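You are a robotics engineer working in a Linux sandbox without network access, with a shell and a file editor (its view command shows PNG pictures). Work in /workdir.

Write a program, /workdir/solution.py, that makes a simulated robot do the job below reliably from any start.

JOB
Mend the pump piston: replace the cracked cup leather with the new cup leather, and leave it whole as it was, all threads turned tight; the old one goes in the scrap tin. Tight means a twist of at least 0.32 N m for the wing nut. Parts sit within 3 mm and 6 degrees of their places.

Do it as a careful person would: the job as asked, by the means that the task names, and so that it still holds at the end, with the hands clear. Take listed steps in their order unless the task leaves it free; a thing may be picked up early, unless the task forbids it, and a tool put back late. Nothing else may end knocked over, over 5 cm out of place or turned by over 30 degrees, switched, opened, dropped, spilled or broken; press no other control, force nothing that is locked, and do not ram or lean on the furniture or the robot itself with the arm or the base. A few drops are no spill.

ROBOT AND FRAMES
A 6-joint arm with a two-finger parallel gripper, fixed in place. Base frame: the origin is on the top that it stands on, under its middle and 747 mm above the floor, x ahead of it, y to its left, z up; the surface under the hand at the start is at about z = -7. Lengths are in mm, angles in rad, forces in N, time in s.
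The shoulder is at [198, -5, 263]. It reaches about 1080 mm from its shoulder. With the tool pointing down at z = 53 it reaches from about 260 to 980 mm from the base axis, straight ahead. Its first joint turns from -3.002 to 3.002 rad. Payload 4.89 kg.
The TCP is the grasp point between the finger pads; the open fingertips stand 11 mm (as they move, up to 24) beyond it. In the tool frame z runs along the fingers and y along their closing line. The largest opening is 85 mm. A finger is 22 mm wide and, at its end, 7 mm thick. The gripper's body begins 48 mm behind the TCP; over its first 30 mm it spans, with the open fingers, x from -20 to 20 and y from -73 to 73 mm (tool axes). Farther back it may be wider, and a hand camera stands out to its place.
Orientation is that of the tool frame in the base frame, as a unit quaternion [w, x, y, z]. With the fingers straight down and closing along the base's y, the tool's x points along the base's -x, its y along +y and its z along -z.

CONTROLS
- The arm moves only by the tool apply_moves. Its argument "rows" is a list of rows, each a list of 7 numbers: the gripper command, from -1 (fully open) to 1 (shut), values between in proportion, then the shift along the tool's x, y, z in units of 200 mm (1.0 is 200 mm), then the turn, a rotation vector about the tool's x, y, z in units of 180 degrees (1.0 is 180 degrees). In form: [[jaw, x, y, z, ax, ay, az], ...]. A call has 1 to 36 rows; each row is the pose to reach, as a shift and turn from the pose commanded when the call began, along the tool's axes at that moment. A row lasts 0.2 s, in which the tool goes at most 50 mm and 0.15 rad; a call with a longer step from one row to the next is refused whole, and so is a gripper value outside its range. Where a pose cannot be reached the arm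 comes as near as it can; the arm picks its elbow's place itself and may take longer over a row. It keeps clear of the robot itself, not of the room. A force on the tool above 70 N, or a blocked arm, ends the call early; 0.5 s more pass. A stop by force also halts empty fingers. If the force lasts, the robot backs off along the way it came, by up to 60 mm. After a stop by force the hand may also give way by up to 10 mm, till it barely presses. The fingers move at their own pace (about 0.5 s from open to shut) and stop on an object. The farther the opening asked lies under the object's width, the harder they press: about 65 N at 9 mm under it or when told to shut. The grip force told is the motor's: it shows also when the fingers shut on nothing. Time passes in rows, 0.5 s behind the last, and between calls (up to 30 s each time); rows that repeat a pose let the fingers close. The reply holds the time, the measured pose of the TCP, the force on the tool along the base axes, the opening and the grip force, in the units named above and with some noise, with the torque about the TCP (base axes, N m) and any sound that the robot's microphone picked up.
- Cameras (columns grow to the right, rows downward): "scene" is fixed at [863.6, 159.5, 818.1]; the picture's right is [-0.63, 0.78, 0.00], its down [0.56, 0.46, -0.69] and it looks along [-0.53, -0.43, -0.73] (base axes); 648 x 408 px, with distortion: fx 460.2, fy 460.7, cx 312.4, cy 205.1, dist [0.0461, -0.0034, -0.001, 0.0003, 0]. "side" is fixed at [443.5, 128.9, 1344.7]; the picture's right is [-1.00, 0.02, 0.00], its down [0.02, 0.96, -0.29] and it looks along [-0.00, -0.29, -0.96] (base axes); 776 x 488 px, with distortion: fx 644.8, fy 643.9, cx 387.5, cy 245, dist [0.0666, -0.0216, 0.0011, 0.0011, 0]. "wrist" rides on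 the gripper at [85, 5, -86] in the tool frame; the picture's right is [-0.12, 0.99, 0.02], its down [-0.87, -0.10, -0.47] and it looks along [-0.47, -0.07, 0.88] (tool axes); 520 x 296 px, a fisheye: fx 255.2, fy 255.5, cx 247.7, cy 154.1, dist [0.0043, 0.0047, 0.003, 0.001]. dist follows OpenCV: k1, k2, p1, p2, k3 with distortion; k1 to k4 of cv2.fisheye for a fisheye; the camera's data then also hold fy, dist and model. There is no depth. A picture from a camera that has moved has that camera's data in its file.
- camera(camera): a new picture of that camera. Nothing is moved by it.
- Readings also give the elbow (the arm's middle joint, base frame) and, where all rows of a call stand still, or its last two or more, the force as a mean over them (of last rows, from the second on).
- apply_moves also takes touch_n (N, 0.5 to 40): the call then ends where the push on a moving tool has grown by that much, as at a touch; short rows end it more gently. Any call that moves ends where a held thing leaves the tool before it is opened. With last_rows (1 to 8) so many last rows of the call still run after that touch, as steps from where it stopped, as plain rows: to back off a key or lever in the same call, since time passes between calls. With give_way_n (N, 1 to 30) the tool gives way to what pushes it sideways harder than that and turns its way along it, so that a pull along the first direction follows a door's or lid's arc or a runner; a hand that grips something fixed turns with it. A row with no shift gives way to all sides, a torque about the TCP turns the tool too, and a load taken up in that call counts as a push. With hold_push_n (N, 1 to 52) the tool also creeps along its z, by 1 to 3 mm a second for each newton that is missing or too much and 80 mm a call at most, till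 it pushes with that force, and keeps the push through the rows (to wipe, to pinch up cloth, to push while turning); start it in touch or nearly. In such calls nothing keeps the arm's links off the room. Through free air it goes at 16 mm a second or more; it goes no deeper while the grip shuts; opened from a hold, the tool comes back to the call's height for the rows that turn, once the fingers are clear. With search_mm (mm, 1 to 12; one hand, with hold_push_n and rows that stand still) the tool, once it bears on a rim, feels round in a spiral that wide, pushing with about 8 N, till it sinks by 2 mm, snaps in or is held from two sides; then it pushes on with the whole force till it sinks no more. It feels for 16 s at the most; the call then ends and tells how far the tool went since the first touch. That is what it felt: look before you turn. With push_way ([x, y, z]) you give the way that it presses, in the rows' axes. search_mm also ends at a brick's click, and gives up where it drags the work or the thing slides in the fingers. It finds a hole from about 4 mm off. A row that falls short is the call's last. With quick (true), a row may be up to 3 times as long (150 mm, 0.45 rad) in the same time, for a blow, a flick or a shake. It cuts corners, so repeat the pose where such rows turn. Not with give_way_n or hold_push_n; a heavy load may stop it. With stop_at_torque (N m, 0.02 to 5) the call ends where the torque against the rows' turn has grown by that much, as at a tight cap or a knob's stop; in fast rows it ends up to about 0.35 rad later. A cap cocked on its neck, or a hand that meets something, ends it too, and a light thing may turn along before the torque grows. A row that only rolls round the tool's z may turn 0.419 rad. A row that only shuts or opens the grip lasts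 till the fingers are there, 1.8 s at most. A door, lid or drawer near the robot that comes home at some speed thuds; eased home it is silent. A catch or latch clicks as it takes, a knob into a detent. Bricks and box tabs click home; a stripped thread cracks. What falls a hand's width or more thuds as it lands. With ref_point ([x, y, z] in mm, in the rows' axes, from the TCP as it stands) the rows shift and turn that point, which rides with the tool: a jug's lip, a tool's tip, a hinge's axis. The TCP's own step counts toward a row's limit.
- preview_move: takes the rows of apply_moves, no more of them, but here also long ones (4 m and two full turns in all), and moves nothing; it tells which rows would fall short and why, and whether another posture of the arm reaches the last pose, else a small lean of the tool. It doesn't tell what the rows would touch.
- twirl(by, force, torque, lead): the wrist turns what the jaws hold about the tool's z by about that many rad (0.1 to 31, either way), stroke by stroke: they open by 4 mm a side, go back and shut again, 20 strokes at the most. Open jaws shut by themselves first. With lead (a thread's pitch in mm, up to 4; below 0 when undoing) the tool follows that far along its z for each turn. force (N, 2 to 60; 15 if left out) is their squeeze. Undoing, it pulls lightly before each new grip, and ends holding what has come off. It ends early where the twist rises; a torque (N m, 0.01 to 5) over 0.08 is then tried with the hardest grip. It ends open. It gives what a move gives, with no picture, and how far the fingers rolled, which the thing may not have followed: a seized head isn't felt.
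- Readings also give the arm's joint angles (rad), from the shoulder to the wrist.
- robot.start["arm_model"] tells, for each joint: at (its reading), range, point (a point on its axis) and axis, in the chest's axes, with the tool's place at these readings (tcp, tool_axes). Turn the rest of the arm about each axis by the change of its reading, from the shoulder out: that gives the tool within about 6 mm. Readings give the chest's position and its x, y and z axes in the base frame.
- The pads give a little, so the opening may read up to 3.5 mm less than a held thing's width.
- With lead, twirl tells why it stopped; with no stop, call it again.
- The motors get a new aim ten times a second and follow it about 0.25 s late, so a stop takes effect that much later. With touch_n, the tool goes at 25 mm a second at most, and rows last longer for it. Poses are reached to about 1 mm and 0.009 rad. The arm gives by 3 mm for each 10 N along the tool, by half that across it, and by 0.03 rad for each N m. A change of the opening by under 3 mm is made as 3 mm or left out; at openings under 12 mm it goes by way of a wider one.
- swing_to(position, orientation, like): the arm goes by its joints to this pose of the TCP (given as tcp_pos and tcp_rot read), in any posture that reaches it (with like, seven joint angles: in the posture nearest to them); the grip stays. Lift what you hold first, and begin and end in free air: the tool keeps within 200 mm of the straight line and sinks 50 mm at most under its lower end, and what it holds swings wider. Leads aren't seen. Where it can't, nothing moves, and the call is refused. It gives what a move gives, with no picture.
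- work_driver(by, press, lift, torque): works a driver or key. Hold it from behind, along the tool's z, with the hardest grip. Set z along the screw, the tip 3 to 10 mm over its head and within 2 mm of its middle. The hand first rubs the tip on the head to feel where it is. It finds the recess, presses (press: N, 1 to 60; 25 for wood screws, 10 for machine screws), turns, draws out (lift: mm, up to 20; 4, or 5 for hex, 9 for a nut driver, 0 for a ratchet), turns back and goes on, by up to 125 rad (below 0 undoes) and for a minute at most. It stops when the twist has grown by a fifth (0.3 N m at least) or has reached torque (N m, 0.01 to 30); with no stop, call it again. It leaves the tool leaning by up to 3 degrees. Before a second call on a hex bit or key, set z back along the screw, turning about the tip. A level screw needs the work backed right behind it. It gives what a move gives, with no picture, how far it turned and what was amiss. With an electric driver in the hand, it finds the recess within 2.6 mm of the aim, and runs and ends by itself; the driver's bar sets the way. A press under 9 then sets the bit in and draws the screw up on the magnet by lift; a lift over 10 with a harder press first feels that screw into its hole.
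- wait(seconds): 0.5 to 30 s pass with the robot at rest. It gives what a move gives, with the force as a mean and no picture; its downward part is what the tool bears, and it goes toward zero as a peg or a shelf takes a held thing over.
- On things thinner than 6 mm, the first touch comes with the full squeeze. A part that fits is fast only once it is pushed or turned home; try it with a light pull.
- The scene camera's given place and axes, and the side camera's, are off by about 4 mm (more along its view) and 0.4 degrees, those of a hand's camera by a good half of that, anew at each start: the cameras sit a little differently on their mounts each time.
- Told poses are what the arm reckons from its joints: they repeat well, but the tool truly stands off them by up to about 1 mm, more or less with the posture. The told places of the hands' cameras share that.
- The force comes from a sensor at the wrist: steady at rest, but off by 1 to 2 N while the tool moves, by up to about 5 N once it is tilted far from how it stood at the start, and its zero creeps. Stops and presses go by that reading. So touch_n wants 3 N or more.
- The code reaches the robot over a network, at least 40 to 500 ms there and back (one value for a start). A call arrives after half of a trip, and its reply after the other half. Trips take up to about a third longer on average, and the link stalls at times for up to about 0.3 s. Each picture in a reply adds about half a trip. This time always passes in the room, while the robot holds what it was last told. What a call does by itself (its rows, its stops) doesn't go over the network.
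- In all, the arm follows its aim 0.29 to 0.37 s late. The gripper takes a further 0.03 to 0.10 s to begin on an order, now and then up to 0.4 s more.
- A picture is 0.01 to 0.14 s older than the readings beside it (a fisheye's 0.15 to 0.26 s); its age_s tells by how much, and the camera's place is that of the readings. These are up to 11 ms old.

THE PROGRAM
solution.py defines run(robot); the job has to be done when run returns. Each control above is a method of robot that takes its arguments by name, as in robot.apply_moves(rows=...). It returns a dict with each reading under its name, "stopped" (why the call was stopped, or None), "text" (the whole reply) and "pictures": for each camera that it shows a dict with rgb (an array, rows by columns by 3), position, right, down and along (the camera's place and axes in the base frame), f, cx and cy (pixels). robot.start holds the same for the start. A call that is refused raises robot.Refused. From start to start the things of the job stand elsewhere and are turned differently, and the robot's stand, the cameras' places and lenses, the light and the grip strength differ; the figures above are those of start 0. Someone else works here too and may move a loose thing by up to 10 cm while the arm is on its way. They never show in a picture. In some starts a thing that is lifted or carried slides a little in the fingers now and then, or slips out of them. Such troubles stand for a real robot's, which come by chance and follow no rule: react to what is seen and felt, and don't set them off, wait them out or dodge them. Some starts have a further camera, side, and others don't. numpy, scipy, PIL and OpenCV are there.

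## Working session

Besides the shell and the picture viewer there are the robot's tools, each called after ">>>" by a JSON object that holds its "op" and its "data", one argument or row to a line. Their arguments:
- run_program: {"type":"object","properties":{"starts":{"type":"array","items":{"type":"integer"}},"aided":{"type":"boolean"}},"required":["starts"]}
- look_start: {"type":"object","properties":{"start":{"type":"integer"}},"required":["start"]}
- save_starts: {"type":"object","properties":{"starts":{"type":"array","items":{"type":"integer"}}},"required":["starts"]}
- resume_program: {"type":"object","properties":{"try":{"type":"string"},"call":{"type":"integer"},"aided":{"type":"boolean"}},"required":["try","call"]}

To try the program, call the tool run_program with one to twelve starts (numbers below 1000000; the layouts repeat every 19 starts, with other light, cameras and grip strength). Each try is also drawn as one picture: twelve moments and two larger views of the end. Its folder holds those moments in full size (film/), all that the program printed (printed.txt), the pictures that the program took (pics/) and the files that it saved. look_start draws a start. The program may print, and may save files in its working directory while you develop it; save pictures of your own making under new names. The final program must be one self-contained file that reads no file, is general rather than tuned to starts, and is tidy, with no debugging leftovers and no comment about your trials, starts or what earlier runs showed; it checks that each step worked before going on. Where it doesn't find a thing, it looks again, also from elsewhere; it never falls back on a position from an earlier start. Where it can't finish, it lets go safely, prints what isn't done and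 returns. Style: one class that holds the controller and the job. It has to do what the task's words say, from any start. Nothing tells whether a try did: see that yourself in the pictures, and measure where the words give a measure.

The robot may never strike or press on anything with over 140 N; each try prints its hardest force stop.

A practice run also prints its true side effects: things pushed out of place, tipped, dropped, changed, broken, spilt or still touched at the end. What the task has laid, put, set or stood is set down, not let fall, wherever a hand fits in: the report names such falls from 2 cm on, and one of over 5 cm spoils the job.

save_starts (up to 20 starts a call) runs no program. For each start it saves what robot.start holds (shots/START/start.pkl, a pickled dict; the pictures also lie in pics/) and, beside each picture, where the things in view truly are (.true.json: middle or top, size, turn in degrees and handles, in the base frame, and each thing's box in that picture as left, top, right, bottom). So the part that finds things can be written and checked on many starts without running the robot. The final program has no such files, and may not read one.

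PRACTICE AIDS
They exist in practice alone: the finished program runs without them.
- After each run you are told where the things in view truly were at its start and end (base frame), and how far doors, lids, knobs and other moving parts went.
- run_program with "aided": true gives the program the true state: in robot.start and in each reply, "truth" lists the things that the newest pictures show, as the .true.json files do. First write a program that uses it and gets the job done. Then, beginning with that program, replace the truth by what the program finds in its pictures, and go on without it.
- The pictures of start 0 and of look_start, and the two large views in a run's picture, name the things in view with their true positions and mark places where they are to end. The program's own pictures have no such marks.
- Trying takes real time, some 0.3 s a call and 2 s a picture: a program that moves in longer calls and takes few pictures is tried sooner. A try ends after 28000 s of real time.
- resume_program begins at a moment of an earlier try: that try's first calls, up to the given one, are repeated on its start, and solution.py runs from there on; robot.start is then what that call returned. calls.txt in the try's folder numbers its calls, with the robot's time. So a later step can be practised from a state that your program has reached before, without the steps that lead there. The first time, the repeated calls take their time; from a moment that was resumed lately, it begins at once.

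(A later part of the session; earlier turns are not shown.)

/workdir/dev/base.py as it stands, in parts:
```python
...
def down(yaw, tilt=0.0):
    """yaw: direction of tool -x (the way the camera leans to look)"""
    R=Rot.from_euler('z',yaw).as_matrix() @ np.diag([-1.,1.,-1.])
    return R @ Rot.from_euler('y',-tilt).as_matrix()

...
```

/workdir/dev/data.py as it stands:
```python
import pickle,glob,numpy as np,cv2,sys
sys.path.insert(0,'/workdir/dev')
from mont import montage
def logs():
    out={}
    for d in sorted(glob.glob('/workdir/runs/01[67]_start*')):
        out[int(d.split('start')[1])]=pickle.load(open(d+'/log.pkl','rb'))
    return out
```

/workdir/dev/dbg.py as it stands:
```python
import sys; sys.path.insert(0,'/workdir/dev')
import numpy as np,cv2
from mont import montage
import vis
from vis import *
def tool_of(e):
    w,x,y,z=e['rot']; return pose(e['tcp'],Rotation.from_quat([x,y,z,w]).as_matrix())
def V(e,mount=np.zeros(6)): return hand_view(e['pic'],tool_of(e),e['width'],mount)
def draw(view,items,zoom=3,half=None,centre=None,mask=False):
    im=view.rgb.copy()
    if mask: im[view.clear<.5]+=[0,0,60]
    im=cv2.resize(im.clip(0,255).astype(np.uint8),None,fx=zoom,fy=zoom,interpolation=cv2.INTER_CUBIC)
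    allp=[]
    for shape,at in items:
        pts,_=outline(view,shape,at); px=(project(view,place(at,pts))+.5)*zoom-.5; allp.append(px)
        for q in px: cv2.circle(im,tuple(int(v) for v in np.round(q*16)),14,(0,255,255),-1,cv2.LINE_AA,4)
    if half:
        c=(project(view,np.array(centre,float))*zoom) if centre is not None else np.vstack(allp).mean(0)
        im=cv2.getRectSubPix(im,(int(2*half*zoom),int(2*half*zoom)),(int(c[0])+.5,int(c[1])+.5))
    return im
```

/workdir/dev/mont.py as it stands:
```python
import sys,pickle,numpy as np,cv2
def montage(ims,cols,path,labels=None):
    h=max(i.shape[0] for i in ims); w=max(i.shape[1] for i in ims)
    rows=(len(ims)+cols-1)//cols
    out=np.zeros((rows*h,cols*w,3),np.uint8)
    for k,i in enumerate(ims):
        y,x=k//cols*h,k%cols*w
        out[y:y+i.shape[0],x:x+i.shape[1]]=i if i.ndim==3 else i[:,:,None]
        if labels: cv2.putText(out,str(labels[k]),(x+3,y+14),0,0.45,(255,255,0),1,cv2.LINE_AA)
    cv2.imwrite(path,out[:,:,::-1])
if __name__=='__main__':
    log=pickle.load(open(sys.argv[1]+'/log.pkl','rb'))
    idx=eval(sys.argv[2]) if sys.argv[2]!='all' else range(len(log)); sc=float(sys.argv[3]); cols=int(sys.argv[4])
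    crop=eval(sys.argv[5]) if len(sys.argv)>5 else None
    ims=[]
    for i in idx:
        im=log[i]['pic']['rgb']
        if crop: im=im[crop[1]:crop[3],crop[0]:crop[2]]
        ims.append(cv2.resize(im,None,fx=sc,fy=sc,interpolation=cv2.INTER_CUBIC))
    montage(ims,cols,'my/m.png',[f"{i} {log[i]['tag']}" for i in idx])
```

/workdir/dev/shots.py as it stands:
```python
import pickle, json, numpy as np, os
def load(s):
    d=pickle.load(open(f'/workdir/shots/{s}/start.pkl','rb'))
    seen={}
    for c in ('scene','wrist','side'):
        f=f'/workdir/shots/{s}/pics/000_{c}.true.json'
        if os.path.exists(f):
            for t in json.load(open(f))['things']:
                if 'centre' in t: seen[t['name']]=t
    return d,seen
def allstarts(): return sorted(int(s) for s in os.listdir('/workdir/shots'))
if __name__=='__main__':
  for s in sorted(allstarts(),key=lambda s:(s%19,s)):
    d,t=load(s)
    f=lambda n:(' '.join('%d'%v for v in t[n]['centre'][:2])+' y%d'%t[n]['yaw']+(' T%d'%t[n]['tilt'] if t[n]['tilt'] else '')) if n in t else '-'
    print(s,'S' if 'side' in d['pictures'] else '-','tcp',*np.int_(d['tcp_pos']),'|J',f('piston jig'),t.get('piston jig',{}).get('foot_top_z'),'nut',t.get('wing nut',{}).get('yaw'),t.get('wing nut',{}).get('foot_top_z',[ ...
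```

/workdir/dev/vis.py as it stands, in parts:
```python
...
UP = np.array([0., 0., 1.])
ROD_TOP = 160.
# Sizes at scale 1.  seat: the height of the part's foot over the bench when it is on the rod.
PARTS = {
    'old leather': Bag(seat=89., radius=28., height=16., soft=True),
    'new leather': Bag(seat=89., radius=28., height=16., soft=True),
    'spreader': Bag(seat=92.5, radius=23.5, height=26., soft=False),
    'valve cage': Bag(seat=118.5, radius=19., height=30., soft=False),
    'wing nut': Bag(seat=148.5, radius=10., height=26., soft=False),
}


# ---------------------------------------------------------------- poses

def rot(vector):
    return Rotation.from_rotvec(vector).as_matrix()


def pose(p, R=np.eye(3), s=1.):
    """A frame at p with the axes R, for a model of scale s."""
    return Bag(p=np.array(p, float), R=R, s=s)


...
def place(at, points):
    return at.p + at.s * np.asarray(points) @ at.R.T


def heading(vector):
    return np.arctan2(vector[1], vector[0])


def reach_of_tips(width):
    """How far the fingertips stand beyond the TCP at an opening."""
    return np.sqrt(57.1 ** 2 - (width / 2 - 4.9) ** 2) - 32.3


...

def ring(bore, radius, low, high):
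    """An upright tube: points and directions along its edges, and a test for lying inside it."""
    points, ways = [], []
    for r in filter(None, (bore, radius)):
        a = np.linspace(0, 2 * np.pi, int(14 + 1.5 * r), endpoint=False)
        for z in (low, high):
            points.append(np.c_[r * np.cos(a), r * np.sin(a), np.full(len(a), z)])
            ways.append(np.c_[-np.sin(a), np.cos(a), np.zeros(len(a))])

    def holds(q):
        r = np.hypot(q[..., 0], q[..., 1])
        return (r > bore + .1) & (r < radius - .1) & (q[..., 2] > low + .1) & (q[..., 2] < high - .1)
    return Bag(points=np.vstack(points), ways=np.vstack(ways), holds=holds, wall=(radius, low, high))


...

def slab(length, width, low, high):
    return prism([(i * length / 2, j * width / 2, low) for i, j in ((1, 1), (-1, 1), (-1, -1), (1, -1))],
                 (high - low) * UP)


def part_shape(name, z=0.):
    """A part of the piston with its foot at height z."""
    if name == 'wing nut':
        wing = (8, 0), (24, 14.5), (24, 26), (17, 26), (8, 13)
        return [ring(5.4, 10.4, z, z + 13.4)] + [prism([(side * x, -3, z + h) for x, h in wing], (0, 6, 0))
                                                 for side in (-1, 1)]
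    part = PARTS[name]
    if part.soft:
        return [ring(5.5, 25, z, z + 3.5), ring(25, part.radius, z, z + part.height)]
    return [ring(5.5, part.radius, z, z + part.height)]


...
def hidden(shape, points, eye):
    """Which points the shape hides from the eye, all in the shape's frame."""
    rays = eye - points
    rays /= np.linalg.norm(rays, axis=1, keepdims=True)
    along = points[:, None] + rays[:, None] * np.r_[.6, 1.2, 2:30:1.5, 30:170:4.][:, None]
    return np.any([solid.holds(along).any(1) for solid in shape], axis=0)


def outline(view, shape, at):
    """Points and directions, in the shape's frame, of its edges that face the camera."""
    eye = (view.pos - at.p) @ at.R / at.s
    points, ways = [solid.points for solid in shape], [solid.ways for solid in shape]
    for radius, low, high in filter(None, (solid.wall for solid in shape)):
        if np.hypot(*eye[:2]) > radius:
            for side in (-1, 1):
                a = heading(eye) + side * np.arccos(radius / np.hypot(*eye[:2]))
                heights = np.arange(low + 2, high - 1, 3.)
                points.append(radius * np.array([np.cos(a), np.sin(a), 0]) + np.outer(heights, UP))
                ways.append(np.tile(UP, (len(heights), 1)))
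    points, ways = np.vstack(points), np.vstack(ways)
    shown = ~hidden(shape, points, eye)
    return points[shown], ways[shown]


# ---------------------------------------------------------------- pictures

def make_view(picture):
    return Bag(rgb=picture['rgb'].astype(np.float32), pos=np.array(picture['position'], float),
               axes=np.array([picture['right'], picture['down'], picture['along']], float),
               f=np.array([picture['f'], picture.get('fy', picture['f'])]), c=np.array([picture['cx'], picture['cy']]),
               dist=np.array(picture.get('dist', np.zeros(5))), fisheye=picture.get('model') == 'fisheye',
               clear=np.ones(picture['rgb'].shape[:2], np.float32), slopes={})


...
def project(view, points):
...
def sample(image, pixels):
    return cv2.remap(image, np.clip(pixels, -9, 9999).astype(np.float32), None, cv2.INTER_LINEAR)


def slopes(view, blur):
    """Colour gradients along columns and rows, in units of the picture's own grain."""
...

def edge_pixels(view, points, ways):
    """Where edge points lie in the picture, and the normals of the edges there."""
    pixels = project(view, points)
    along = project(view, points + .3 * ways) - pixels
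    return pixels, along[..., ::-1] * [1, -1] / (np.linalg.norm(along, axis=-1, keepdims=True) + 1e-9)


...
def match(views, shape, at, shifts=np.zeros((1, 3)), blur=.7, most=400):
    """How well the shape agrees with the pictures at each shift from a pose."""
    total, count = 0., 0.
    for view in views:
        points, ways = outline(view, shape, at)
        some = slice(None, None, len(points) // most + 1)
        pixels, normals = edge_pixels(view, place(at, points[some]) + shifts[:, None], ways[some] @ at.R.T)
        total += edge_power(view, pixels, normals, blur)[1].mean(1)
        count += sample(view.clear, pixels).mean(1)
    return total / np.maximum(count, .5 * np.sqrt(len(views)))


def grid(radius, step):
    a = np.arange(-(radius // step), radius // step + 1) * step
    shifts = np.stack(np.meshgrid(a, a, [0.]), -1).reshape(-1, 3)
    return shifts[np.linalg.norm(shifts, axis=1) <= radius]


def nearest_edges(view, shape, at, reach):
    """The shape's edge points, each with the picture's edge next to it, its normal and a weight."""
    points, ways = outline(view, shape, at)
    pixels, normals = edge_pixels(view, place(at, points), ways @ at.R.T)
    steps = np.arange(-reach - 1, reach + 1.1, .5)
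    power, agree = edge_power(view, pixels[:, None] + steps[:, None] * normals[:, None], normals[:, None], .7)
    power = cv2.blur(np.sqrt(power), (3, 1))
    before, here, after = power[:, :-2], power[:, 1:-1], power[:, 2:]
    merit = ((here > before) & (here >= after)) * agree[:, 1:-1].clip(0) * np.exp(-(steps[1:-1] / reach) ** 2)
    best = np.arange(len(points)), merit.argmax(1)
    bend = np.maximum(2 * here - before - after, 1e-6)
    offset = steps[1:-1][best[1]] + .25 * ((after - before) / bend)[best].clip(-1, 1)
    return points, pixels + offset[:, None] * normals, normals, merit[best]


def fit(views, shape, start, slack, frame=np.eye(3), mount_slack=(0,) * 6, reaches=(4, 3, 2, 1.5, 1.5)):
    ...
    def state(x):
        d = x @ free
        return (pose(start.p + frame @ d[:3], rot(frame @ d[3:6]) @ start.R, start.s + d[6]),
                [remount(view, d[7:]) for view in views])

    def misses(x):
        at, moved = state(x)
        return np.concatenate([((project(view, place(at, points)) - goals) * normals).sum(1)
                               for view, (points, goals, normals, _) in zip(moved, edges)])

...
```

View /workdir/my/m.png

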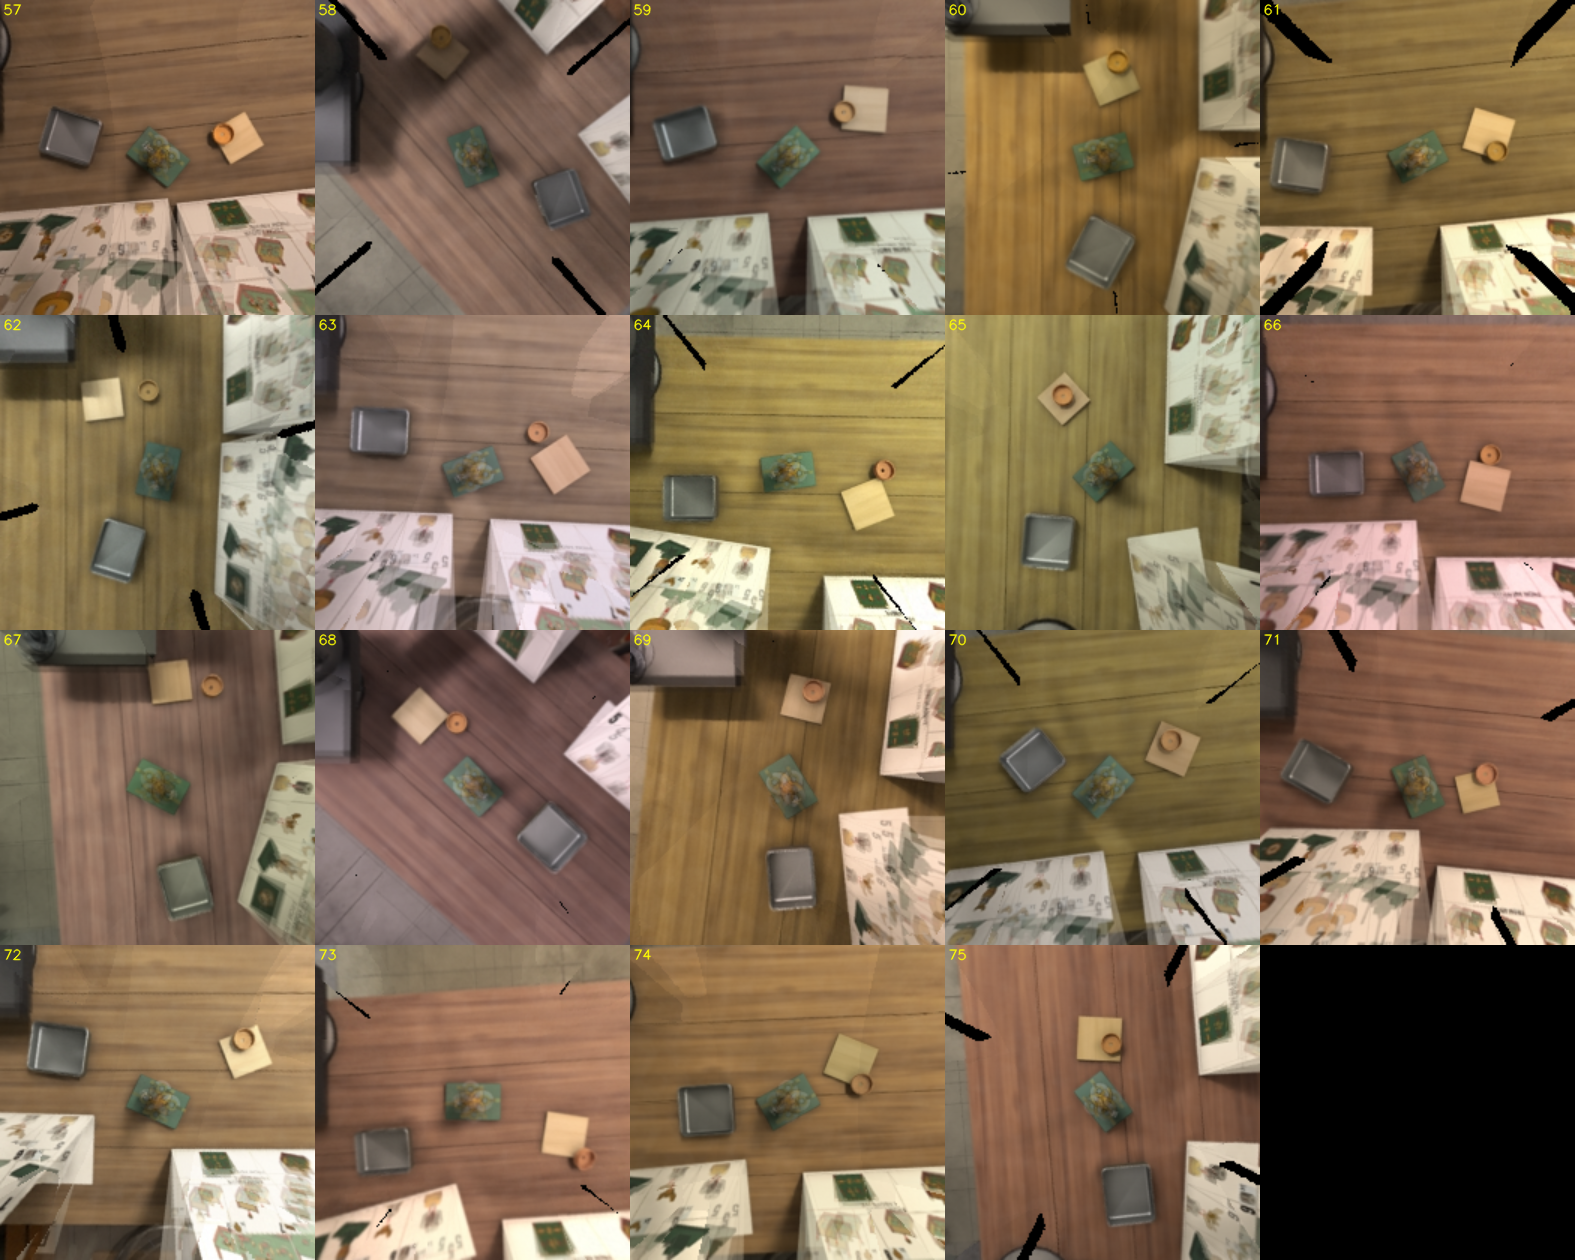

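```bash
cd /workdir && cat > dev/t8.py <<'E'
from dbg import *
from data import logs
import time,pickle,warnings
L=logs(); C=pickle.load(open('dev/cal.pkl','rb'))
def hue(c):
    l=np.log(c+4); return np.stack([l[...,0]-l[...,1],l[...,1]-l[...,2]],-1)
def col(vs,P):
    out=[]
    for v in vs:
        px=project(v,P[None]); m=sample(v.clear,px)[0]>.99
        out.append(sample(v.rgb,px)[0][m])
    return np.median(np.vstack(out),0)
for s,l in L.items():
    c=C[s]; vs=[V(e,c.mount) for e in l[3:7]]; T=l[-1]['truth']
    g=grid(200,8); r=np.linalg.norm(g,axis=1)
    f=lambda c:'%3d %3d L%3d'%(*(100*hue(c)),c.mean())
    o=[f(col(vs,c.p+g[r>100]))]
    o.append(f(col(vs,place(c,np.vstack([grid(12,2)+[k*55,0,12] for k in (-1,1)])))))
    for n,rr in (('scrap tin',40),('spares board',50),('cup leather',20)):
        o.append(f(col(vs,np.array(T[n]['centre'])+grid(rr,2))) if n in T else '     -      ')
    v=vs[0]; P=place(v.tool,[(x,k*42.5,z) for x in range(-7,8) for z in range(-20,7) for k in (-1,1)])
    o.append(f(sample(v.rgb,project(v,P[None]))[0].mean(0)))
    print(s,' | '.join(o))
E
echo "table plate tin board leather pads"; python3 dev/t8.py
```

```text
table plate tin board leather pads
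57  27  30 L 93 | -10  22 L 78 |   8   4 L 90 |  24  33 L171 |  43  68 L144 |  19  20 L 28
58  23  13 L103 | -21  15 L 70 |   1   0 L 84 |  21  26 L 65 |  31  61 L 58 |   4   8 L 32
59  26  19 L 85 | -27  21 L 89 |  -3   2 L 76 |  12  18 L166 |  23  37 L139 |   5  13 L 31
60  27  63 L 95 | -17  36 L 73 |   3  16 L 94 |  16  47 L132 |  29  97 L115 |  12  28 L 35
61  22  55 L 95 | -16  35 L 83 |   6  16 L103 |  19  42 L180 |  29  78 L127 |  17  33 L 34
62  14  42 L 93 | -22  14 L 75 |  -4   4 L120 |   8  24 L197 |  17  45 L127 |   1  11 L 39
63  20  14 L113 | -13   6 L 93 |      -       |      -       |  34  28 L142 |  11   4 L 40
64  14  56 L121 | -21  28 L102 |  -2  12 L100 |  12  42 L195 |  32  44 L152 |   4  19 L 40
65  11  51 L104 | -20  23 L 81 |  -2  10 L120 |  18  33 L140 |  31  49 L134 |   6  19 L 30
66  34  22 L 97 |   0  13 L 79 |  15   0 L 92 |  29  22 L162 |  41  45 L132 |  22  10 L 34
67  22  15 L109 | -25  33 L 88 |  -1  16 L106 |  18  35 L133 |  31  44 L120 |   6  22 L 32
68  29   5 L103 | -13  10 L105 |   5   0 L124 |  16  17 L176 |  37  37 L141 |   9   4 L 40
69  27  50 L 93 |  -6  23 L 95 |   8   7 L116 |  25  31 L132 |  36  35 L119 |  18  16 L 44
70  15  52 L 84 | -19  13 L 90 |   0   2 L 93 |  21  34 L124 |  27  41 L121 |   9  14 L 31
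71  36  24 L 93 | -12  26 L 76 |   7   9 L 88 |  22  39 L149 |  39  35 L135 |  16  18 L 32
72  22  33 L115 | -12  20 L 93 |   0   6 L 96 |  12  25 L202 |  22  39 L171 |  10  16 L 40
73  32  23 L115 | -12  23 L100 |   8   8 L 95 |  19  27 L195 |  42  36 L126 |  11  14 L 43
74  26  42 L102 | -13  21 L 89 |   2  11 L 86 |  13  39 L143 |  27  42 L117 |   7  20 L 29
75  34  26 L 95 | -18  15 L 91 |   2   5 L 89 |  18  40 L147 |  34  54 L116 |  10  14 L 30
```

```bash
cd /workdir && python3 - <<'E'
s=open('dev/vis.py').read()
a=s.index('def ring('); b=s.index('def slab(')
s=s[:a]+'''def ring(bore, radius, low, high, lit=(0, 0)):
    """An upright tube.  Each row of its edges holds a point, the edge's direction and its lighter side (0: either).

    lit tells whether the top face is known to be lighter than what lies inside it, and than what lies outside it.
    """
    edges = []
    for r, side in ((bore, lit[0]), (radius, -lit[1])):
        for a in np.linspace(0, 2 * np.pi, int(14 + 1.5 * r) if r else 0, endpoint=False):
            edges += [(r * np.cos(a), r * np.sin(a), z, -np.sin(a), np.cos(a), 0, side * (z == high))
                      for z in (low, high)]

    def holds(q):
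        r = np.hypot(q[..., 0], q[..., 1])
        return (r > bore + .1) & (r < radius - .1) & (q[..., 2] > low + .1) & (q[..., 2] < high - .1)
    return Bag(edges=np.array(edges), holds=holds, wall=(radius, low, high))


def prism(face, sweep):
    """A convex face swept along a vector, in the same form as a ring."""
    near = np.array(face, float)
    far = near + sweep
    edges = []
    for a, b in [*zip(near, np.roll(near, 1, 0)), *zip(far, np.roll(far, 1, 0)), *zip(near, far)]:
        length = np.linalg.norm(b - a)
        edges += [(*p, *(b - a) / length, 0) for p in np.linspace(a, b, int(1.5 * np.sqrt(length)) + 2)[1:-1]]
    planes = np.unique(ConvexHull(np.vstack([near, far])).equations.round(6), axis=0)
    return Bag(edges=np.array(edges), holds=lambda q: (q @ planes[:, :3].T + planes[:, 3] < -.1).all(-1), wall=None)


'''+s[b:]
s=s.replace("[ring(5.4, 10.4, z, z + 13.4)] + [prism([(side * x, -3, z + h) for x, h in wing], (0, 6, 0))\n                                                 for side in (-1, 1)]",
"[ring(5.4, 10.4, z, z + 13.4),\n                *(prism([(side * x, -3, z + h) for x, h in wing], (0, 6, 0)) for side in (-1, 1))]")
s=s.replace("[ring(5.5, 25, z, z + 3.5), ring(25, part.radius, z, z + part.height)]","[ring(5.7, 25.4, z, z + 3.5), ring(25.4, part.radius, z, z + part.height, (1, 1))]")
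s=s.replace("[ring(5.5, part.radius, z, z + part.height)]","[ring(5.5, part.radius, z, z + part.height, (1, 0))]")
a=s.index('def outline('); b=s.index('# ---------------------------------------------------------------- pictures')
s=s[:a]+'''def outline(view, shape, at):
    """The edges of a shape that the camera sees, in the shape's frame."""
    eye = (view.pos - at.p) @ at.R / at.s
    edges = [solid.edges for solid in shape]
    for radius, low, high in filter(None, (solid.wall for solid in shape)):
        if np.hypot(*eye[:2]) > radius:
            for a in heading(eye) + np.array([-1, 1]) * np.arccos(radius / np.hypot(*eye[:2])):
                edges += [(radius * np.cos(a), radius * np.sin(a), z, *UP, 0) for z in np.arange(low + 2, high - 1, 3.)]
    edges = np.vstack(edges)
    return edges[~hidden(shape, edges[:, :3], eye)]


'''+s[b:]
a=s.index('def edge_pixels('); b=s.index('def grid(')
s=s[:a]+'''def edge_pixels(view, edges, at, shifts=0.):
    """Where edge points lie in the picture, and the normals of the edges there."""
    points = place(at, edges[:, :3]) + shifts
    pixels = project(view, points)
    along = project(view, points + .3 * edges[:, 3:6] @ at.R.T) - pixels
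    return pixels, along[..., ::-1] * [-1, 1] / (np.linalg.norm(along, axis=-1, keepdims=True) + 1e-9)


def edge_power(view, pixels, normals, sides, blur):
    """The squared gradient across the edges, and how well (-1 to 1) the picture bears these edges out."""
    gx, gy = (sample(g, pixels) for g in slopes(view, blur))
    rise = gx * normals[..., :1] + gy * normals[..., 1:]
    across, total = (rise ** 2).sum(-1), (gx ** 2 + gy ** 2).sum(-1)
    return across, (2 * across - total) / (total + 8) * sample(view.clear, pixels) * (rise[..., 0] * sides >= 0)


def match(views, shape, at, shifts=np.zeros((1, 3)), blur=.7, most=400):
    """How well the shape agrees with the pictures at each shift from a pose."""
    total, weight = 0., 0.
    for view in views:
        edges = outline(view, shape, at)
        edges = edges[np.unique(np.linspace(0, len(edges) - 1, most).astype(int))]
        pixels, normals = edge_pixels(view, edges, at, shifts[:, None])
        total += edge_power(view, pixels, normals, edges[:, 6], blur)[1].mean(1)
        weight += sample(view.clear, pixels).mean(1)
    return total / np.maximum(weight, .6)


'''+s[b:]
s=s.replace('''    points, ways = outline(view, shape, at)
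    pixels, normals = edge_pixels(view, place(at, points), ways @ at.R.T)
    steps = np.arange(-reach - 1, reach + 1.1, .5)
    power, agree = edge_power(view, pixels[:, None] + steps[:, None] * normals[:, None], normals[:, None], .7)
''','''    edges = outline(view, shape, at)
    pixels, normals = edge_pixels(view, edges, at)
    steps = np.arange(-reach - 1, reach + 1.1, .5)
    lines = pixels[:, None] + steps[:, None] * normals[:, None]
    power, agree = edge_power(view, lines, normals[:, None], edges[:, 6:], .7)
''').replace("best = np.arange(len(points)), merit","best = np.arange(len(edges)), merit").replace("return points, pixels + offset","return edges[:, :3], pixels + offset")
s+='''

# ---------------------------------------------------------------- the bench from above

def top_view(views, centre, radius, step):
    """The pictures laid flat on the level plane through a point, as logarithms of colour ratios and of brightness."""
    a = np.arange(-radius, radius + 1., step)
    cells = np.stack(np.meshgrid(a, a, [0.]), -1)[:, :, 0] + centre
    rgb, count = 0., 0.
    for view in views:
        pixels = project(view, cells)
        seen = sample(view.clear, pixels) > .99
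        rgb, count = rgb + sample(cv2.blur(view.rgb, (3, 3)), pixels) * seen[..., None], count + seen
    r, g, b = np.moveaxis(np.log(rgb / np.maximum(count, 1)[..., None] + 6), -1, 0)
    return Bag(cells=cells, step=step, seen=count > 0, red=r - g, yellow=g - b, light=(r + g + b) / 3,
               warmth=r - g + .4 * (g - b))


def distance(top, point):
    return np.linalg.norm(top.cells[..., :2] - point[:2], axis=-1)


def peaks(top, values, count, apart):
    """The indices of the highest values that lie so far apart."""
    values, found = values.copy(), []
    for _ in range(count):
        found.append(np.unravel_index(values.argmax(), values.shape))
        values[distance(top, top.cells[found[-1]]) < apart] = -np.inf
    return found


PATCH_YAWS = np.arange(0, np.pi, np.pi / 18)


def patch_scores(top, inside, outside, length, width):
    """For each yaw and cell, how much it looks like the middle of a rectangle of one colour on another."""
    a = np.arange(-(120 // top.step), 120 // top.step + 1) * top.step
    x, y = np.meshgrid(a, a)

    def mean(values, band):
        kernel = np.float32(band / band.sum())
        return (cv2.filter2D(np.float32(values * top.seen), -1, kernel, borderType=cv2.BORDER_CONSTANT)
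                / np.maximum(cv2.filter2D(np.float32(top.seen), -1, kernel, borderType=cv2.BORDER_CONSTANT), .5))

    scores = []
    for yaw in PATCH_YAWS:
        out = np.maximum(abs(x * np.cos(yaw) + y * np.sin(yaw)) - length / 2,
                         abs(y * np.cos(yaw) - x * np.sin(yaw)) - width / 2)
        scores.append(mean(inside, (out > -30) & (out < -2)) * mean(outside, (out > 2) & (out < 24)) ** 2)
    return np.array(scores)


def best_patches(top, scores, count):
    return [Bag(p=top.cells[i], R=rot(PATCH_YAWS[scores[:, i[0], i[1]].argmax()] * UP), score=scores.max(0)[i])
            for i in peaks(top, scores.max(0), count, 120)]


def green_plates(groups, centre, radius, step, count):
    """The likeliest places of the jig's green plate on the wooden bench, from groups of pictures."""
    scores = 0.
    for views in groups:
        top = top_view(views, centre, radius, step)
        white = top.seen & (top.light >= np.percentile(top.light[top.seen], 85))
        red, yellow = top.red - .7 * np.median(top.red[white]), top.yellow - .5 * np.median(top.yellow[white])
        green = np.clip((-.05 - red) / .2, 0, 1) * np.clip((yellow + .12) / .1, 0, 1)
        wood = np.clip((red + .06) / .1, 0, 1) * np.clip((red + yellow) / .1, 0, 1)
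        scores += patch_scores(top, green, wood, 146, 98) ** 2
    return best_patches(top, scores * (abs(distance(top, np.zeros(2)) - 575) < 325), count)
'''
open('dev/vis.py','w').write(s)
d=open('dev/dbg.py').read().replace("pts,_=outline(view,shape,at)","pts=outline(view,shape,at)[:,:3]")
open('dev/dbg.py','w').write(d)
E
cat > dev/t9.py <<'E'
from dbg import *
from shots import *
import time
rng=np.random.default_rng(0)
for mode in ('both','scene','cast'):
  out=[];t0=time.time()
  for s in allstarts():
    d,t=load(s)
    if 'piston jig' not in t: continue
    vs=[make_view(p) for c,p in d['pictures'].items() if mode=='both' or c!='side']
    if mode=='cast':
        for v in vs: v.rgb=(v.rgb*np.exp(rng.normal(0,.05,3))).clip(0,255).astype(np.float32)
    g=green_plates([[v] for v in vs],6*UP,900,6,4)
    e=[np.hypot(*(q.p[:2]-t['piston jig']['centre'][:2])) for q in g]
    k=int(np.argmin(e)); out.append((round(g[k].score/g[1 if k==0 else 0].score,1),s,k,int(e[k]),round(float(g[k].score),2)))
  print(mode,len(out),sorted(out)[:6],max(o[3] for o in out),time.time()-t0)
E
python3 dev/t9.py; grep -h -o "stopped': '[^']*'" runs/00[3-6]_start0/printed.txt | sort | uniq -c; grep -rh -o "the held thing left[^']*" runs/0*/printed.txt | sort | uniq -c; python3 -c "
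import pickle;d=pickle.load(open('shots/0/start.pkl','rb'));print(d['arm_model']); print(d['text'][-600:])"
```

```text
both 56 [(np.float32(6.6), 4, 0, 3, 0.73), (np.float32(7.0), 16, 0, 2, 1.04), (np.float32(8.0), 44, 0, 6, 1.35), (np.float32(8.6), 35, 0, 5, 0.62), (np.float32(9.1), 10, 0, 3, 1.08), (np.float32(9.5), 24, 0, 2, 0.84)] 16 57.96028161048889
scene 56 [(np.float32(5.3), 4, 0, 23, 0.59), (np.float32(5.4), 16, 0, 6, 0.8), (np.float32(6.1), 44, 0, 6, 1.04), (np.float32(7.5), 31, 0, 11, 0.29), (np.float32(7.6), 7, 0, 9, 0.53), (np.float32(8.0), 45, 0, 5, 0.99)] 23 38.8544282913208
cast 56 [(np.float32(5.1), 4, 0, 23, 0.56), (np.float32(6.0), 16, 0, 6, 0.9), (np.float32(6.1), 33, 0, 7, 0.48), (np.float32(6.5), 7, 0, 9, 0.5), (np.float32(6.5), 44, 0, 6, 1.07), (np.float32(7.7), 48, 0, 3, 0.82)] 23 38.6396484375
      1 the held thing left the tool; the commanded pose is now the measured one
{'at': [-1.60361, -0.16912, 0.0, 1.95791, 1.78792, 1.5701, -1.60483], 'range': [[-2.96706, 2.96706], [-1.65806, 1.95477], [0.0, 0.0], [0.03491, 2.86234], [-1.15192, 4.76475], [-2.96706, 2.96706], [-3.05433, 3.05433]], 'point': [[60.0, 0.0, 0.0], [197.9, -4.5, 0.0], [197.9, -4.5, 0.0], [69.3, 71.3, 419.0], [56.8, -311.3, 334.2], [183.7, -315.4, 334.2], [180.5, -415.3, 234.1]], 'axis': [[0.0, 0.0, 1.0], [0.9995, -0.0327, 0.0], [0.0, 0.0, 0.0], [0.9995, -0.0327, 0.0], [-0.9995, 0.0327, 0.0], [0.0327, 0.9995, 0.0008], [0.0006, 0.0007, -1.0]], 'slides': [False, False, False, False, False, False, False], 'tcp': [180.6, -415.2, 92.1], 'tool_axes': [[-1.0, -0.0013, -0.0006], [-0.0013, 1.0, 0.0007], [0.0006, 0.0007, -1.0]]}
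time_s: 0.0
tcp_pos: [180.6, -415.3, 355.2]
tcp_rot: [0.0, -0.001, 1.0, 0.0]
force: [0.0, -0.1, -0.1]
wrist_torque: [0.02, 0.0, 0.0]
gripper_width: 85.3
finger_force: 0.1
joint angles: [-1.604, -0.169, 0.0, 1.958, 1.787, 1.571, -1.604]
elbow: [69.0, 71.0, 682.0]
chest position: [-0.1, 0.0, 262.9]
chest axes: [[1.0, 0.0, 0.0], [0.0, 1.0, 0.0], [0.0, 0.0, 1.0]]
```

```bash
cd /workdir && python3 - <<'E'
s=open('dev/vis.py').read()
a=s.index('ROD_TOP = 160.'); b=s.index('# ---------------------------------------------------------------- poses')
s=s[:a]+'''ROD_TOP = 160.
PITCH = 1.5
TIGHT, TWIST = .32, .55  # N m: what counts as tight, and what the nut is given
ROLL_LIMIT = 2.75  # of the wrist's last joint
GIVE = .35  # mm that the arm yields for each newton along the tool
# Sizes at scale 1.  seat: height of the part's foot over the bench when it is on the rod; tips: height of the
# fingertips over its foot in the grip; squeeze: how far the opening asked lies under its width.
PARTS = {
    'old leather': Bag(seat=89., radius=28., height=16., tips=5., squeeze=11., soft=True),
    'new leather': Bag(seat=89., radius=28., height=16., tips=5., squeeze=11., soft=True),
    'spreader': Bag(seat=92.5, radius=23.5, height=26., tips=15., squeeze=10., soft=False),
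    'valve cage': Bag(seat=118.5, radius=19., height=30., tips=7., squeeze=10., soft=False),
    'wing nut': Bag(seat=148.5, radius=24., height=26., tips=8., squeeze=12., soft=False),
}


'''+s[b:]
s=s.replace('''def reach_of_tips(''','''def tilt(at):
    return np.arccos(np.clip(at.R[2, 2], -1, 1))


def tool_pose(stop):
    """The tool's pose at a stop: x, y, z, yaw, and lean about the closing line from fingers straight down."""
    return pose(stop[:3], rot(stop[3] * UP) @ rot([0, np.pi + stop[4], 0]))


def moved(stop, up=0., turn=0.):
    return stop + [0, 0, up, turn, 0]


def bearing(point):
    """The angle of the arm's first joint with the tool upright over a point."""
    x, y = point[0] - 60, point[1]
    return np.arctan2(y, x) - np.arcsin(min(1, 133.3 / np.hypot(x, y)))


def reach_of_tips(''')
s=s.replace("at, moved = state(x)","at, seen = state(x)").replace("in zip(moved, edges)])","in zip(seen, edges)])")
s+='''

def rest_poses(name, bench, scale, tumbled):
    """The ways in which a part can lie with its middle over a point of the bench."""
    part = PARTS[name]
    tilts = [0., .26] if part.soft else [0.]
    if tumbled:
        tilts += [np.pi] if part.soft else [np.pi / 2, np.pi]
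    poses = []
    for angle in tilts:
        count = 12 if name == 'wing nut' else 1 if angle in (0, np.pi) else 8
        for yaw in np.linspace(0, np.pi * (1 + part.soft), count, endpoint=False):
            at = pose(bench, rot(yaw * UP) @ rot([angle, 0, 0]), scale)
            points = place(at, np.vstack([solid.edges[:, :3] for solid in part_shape(name)]))
            at.p += bench - [*place(at, part.height / 2 * UP)[:2], points[:, 2].min()]
            poses.append(at)
    return poses


def scan(views, shape, poses, radius, step, count):
    """The best few of these poses, each shifted over the bench to where it agrees most with the pictures."""
    shifts, found = grid(radius, step), []
    nearest = min(np.linalg.norm(view.pos - poses[0].p) for view in views)
    blur = float(np.clip(round(.6 * step * views[0].f[0] / nearest * 2) / 2, .7, 2))
    for at in poses:
        scores = match(views, shape, at, shifts, blur, 100)
        found.append(Bag(**vars(pose(at.p + shifts[scores.argmax()], at.R, at.s)), score=scores.max()))
    return sorted(found, key=lambda at: -at.score)[:count]


def small_things(views, centre, radius, count):
    """Places on a level plane where edges run all ways, as they do round a small part and not in the wood's grain."""
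    total, weight = 0., 0.
    for view in views:
        top = top_view([view], centre, radius, 2.5)
        inner = cv2.erode(np.float32(top.seen), np.ones((5, 5)))
        colours = cv2.GaussianBlur(np.float32(np.dstack([top.light, 3 * top.red, 2 * top.yellow])), (0, 0), .8)
        gx, gy = cv2.Sobel(colours, -1, 1, 0), cv2.Sobel(colours, -1, 0, 1)
        xx, xy, yy = (gx * gx).sum(-1), (gx * gy).sum(-1), (gy * gy).sum(-1)
        xx, xy, yy = (cv2.GaussianBlur(v * inner / (xx + yy + .25), (0, 0), 6) for v in (xx, xy, yy))
        total, weight = total + xx + yy - np.hypot(xx - yy, 2 * xy), weight + cv2.GaussianBlur(inner, (0, 0), 6)
    return top, total / np.maximum(weight, .6)
'''
s=s.replace("def small_things(views, centre, radius, count):","def small_things(views, centre, radius):")
open('dev/vis.py','w').write(s)
E
cat > dev/t10.py <<'E'
from dbg import *
from data import logs
import time,pickle,warnings
L=logs(); C=pickle.load(open('dev/cal.pkl','rb'))
ims=[]
for s,l in L.items():
    c=C[s]; vs=[V(e,c.mount) for e in l[3:7]]; T=l[-1]['truth']; t0=time.time()
    top=top_view(vs,c.p+10*UP,480,5.)
    r=distance(top,c.p); near=top.seen&(r>100)&(r<220)
    wood=np.median(top.warmth[near])
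    q=(top.cells-c.p)@c.R; grey=np.median(top.warmth[(abs(q[...,1])<40)&(abs(abs(q[...,0])-58)<8)])+.1
    cool=np.clip((wood-top.warmth)/(wood-grey),0,1)*top.seen
    n,lab,st,_=cv2.connectedComponentsWithStats(cv2.morphologyEx(np.uint8(cool>.6),cv2.MORPH_OPEN,np.ones((3,3))))
    tall=(lab>0)&(st[lab,4]*25>26000)
    bench=cv2.connectedComponents(cv2.morphologyEx(np.uint8(~tall),cv2.MORPH_OPEN,np.ones((13,13))))[1]
    bench=bench==bench[96,96]
    room=cv2.distanceTransform(np.uint8(bench),cv2.DIST_L2,5)*5
    t2=top_view(vs,c.p+18*UP,480,5.); cool2=np.clip((wood-t2.warmth)/(wood-grey),0,1)
    tins=best_patches(t2,patch_scores(t2,cool2,1-cool2,145,125)*(r>110),2)
    tp,busy=small_things(vs,c.p+15*UP,480)
    pk=peaks(tp,busy*(cv2.resize(room,busy.shape)>22)*(distance(tp,c.p)>90),10,35)
    t1=time.time()
    cands=[]
    for i in pk:
        ps=[pose([*tp.cells[i][:2],c.p[2]+dz],s=c.s) for dz in (0,9)]
        cands+=scan(vs,part_shape('new leather'),ps,30,2.,1)
    e=[np.hypot(*(k.p[:2]-T['cup leather']['centre'][:2])) for k in cands]
    good=[(round(k.score,2),j) for j,(k,d) in enumerate(zip(cands,e)) if d<8]; bad=max(k.score for k,d in zip(cands,e) if d>20)
    tt=T.get('scrap tin')
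    print(s,'wood %.2f grey %.2f'%(wood,grey),'tin',tt and (tins[0].p[:2]-tt['centre'][:2]).round(),tt and round((np.degrees(heading(tins[0].R[:,0]))-tt['yaw']+90)%180-90),'%.2f %.2f'%(tins[0].score,tins[1].score),'leather',good and '%.2f #%d'%max(good),'%.2f'%bad,'%.1f %.1f'%(t1-t0,time.time()-t1))
    im=np.dstack([cv2.resize(cool,busy.shape)*150,busy*600,cv2.resize(bench*150.,busy.shape)]).clip(0,255).astype(np.uint8)
    for i in pk: cv2.circle(im,(int(i[1]),int(i[0])),3,(255,255,255),-1)
    ims.append(cv2.resize(im[::-1],(315,315)))
montage(ims,5,'my/m.png',list(L))
E
python3 dev/t10.py
```

```text
57 wood 0.39 grey 0.08 tin [-2.  1.] -3 0.83 0.38 leather 0.56 #0 0.18 0.3 1.2
58 wood 0.28 grey -0.05 tin [0. 1.] 0 0.68 0.36 leather 0.29 #5 0.22 0.3 1.2
59 wood 0.33 grey -0.04 tin [-4. -4.] 3 0.77 0.40 leather 0.52 #9 0.17 0.3 1.1
60 wood 0.52 grey 0.10 tin [-3. -3.] -2 0.63 0.34 leather 0.46 #0 0.19 0.3 1.1
61 wood 0.43 grey 0.11 tin [-3. -4.] -1 0.73 0.38 leather 0.50 #2 0.30 0.3 1.1
62 wood 0.31 grey -0.09 tin [ 2. -0.] -3 0.68 0.28 leather 0.49 #5 0.21 0.3 1.2
63 wood 0.26 grey 0.02 tin None None 0.78 0.36 leather 0.60 #2 0.21 0.3 1.1
64 wood 0.36 grey -0.03 tin [-8. -1.] 0 0.70 0.36 leather 0.50 #0 0.17 0.3 1.1
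65 wood 0.31 grey -0.05 tin [-0. -4.] -4 0.72 0.41 leather 0.45 #1 0.19 0.3 1.2
66 wood 0.44 grey 0.12 tin [-4.  0.] 8 0.74 0.40 leather 0.56 #4 0.16 0.3 1.1
67 wood 0.29 grey -0.02 tin [ 0. -6.] -6 0.69 0.31 leather 0.56 #2 0.29 0.3 1.1
68 wood 0.31 grey 0.03 tin [ 4. -4.] 2 0.76 0.39 leather 0.63 #2 0.25 0.3 1.1
69 wood 0.46 grey 0.12 tin [ 1. -4.] 5 0.72 0.37 leather 0.46 #2 0.21 0.3 1.0
70 wood 0.36 grey -0.00 tin [-1.  1.] 1 0.85 0.41 leather 0.45 #4 0.29 0.3 1.1
71 wood 0.45 grey 0.10 tin [-8.  2.] -1 0.77 0.33 leather 0.56 #5 0.20 0.3 1.1
72 wood 0.35 grey 0.01 tin [0. 2.] -2 0.74 0.32 leather 0.44 #7 0.18 0.3 1.1
73 wood 0.41 grey 0.08 tin [-4.  0.] 5 0.76 0.39 leather 0.30 #3 0.18 0.3 1.1
74 wood 0.43 grey 0.06 tin [-2.  3.] 6 0.78 0.38 leather 0.46 #6 0.20 0.3 1.1
75 wood 0.44 grey 0.00 tin [-0. -3.] 4 0.69 0.37 leather 0.52 #1 0.20 0.3 1.1
```

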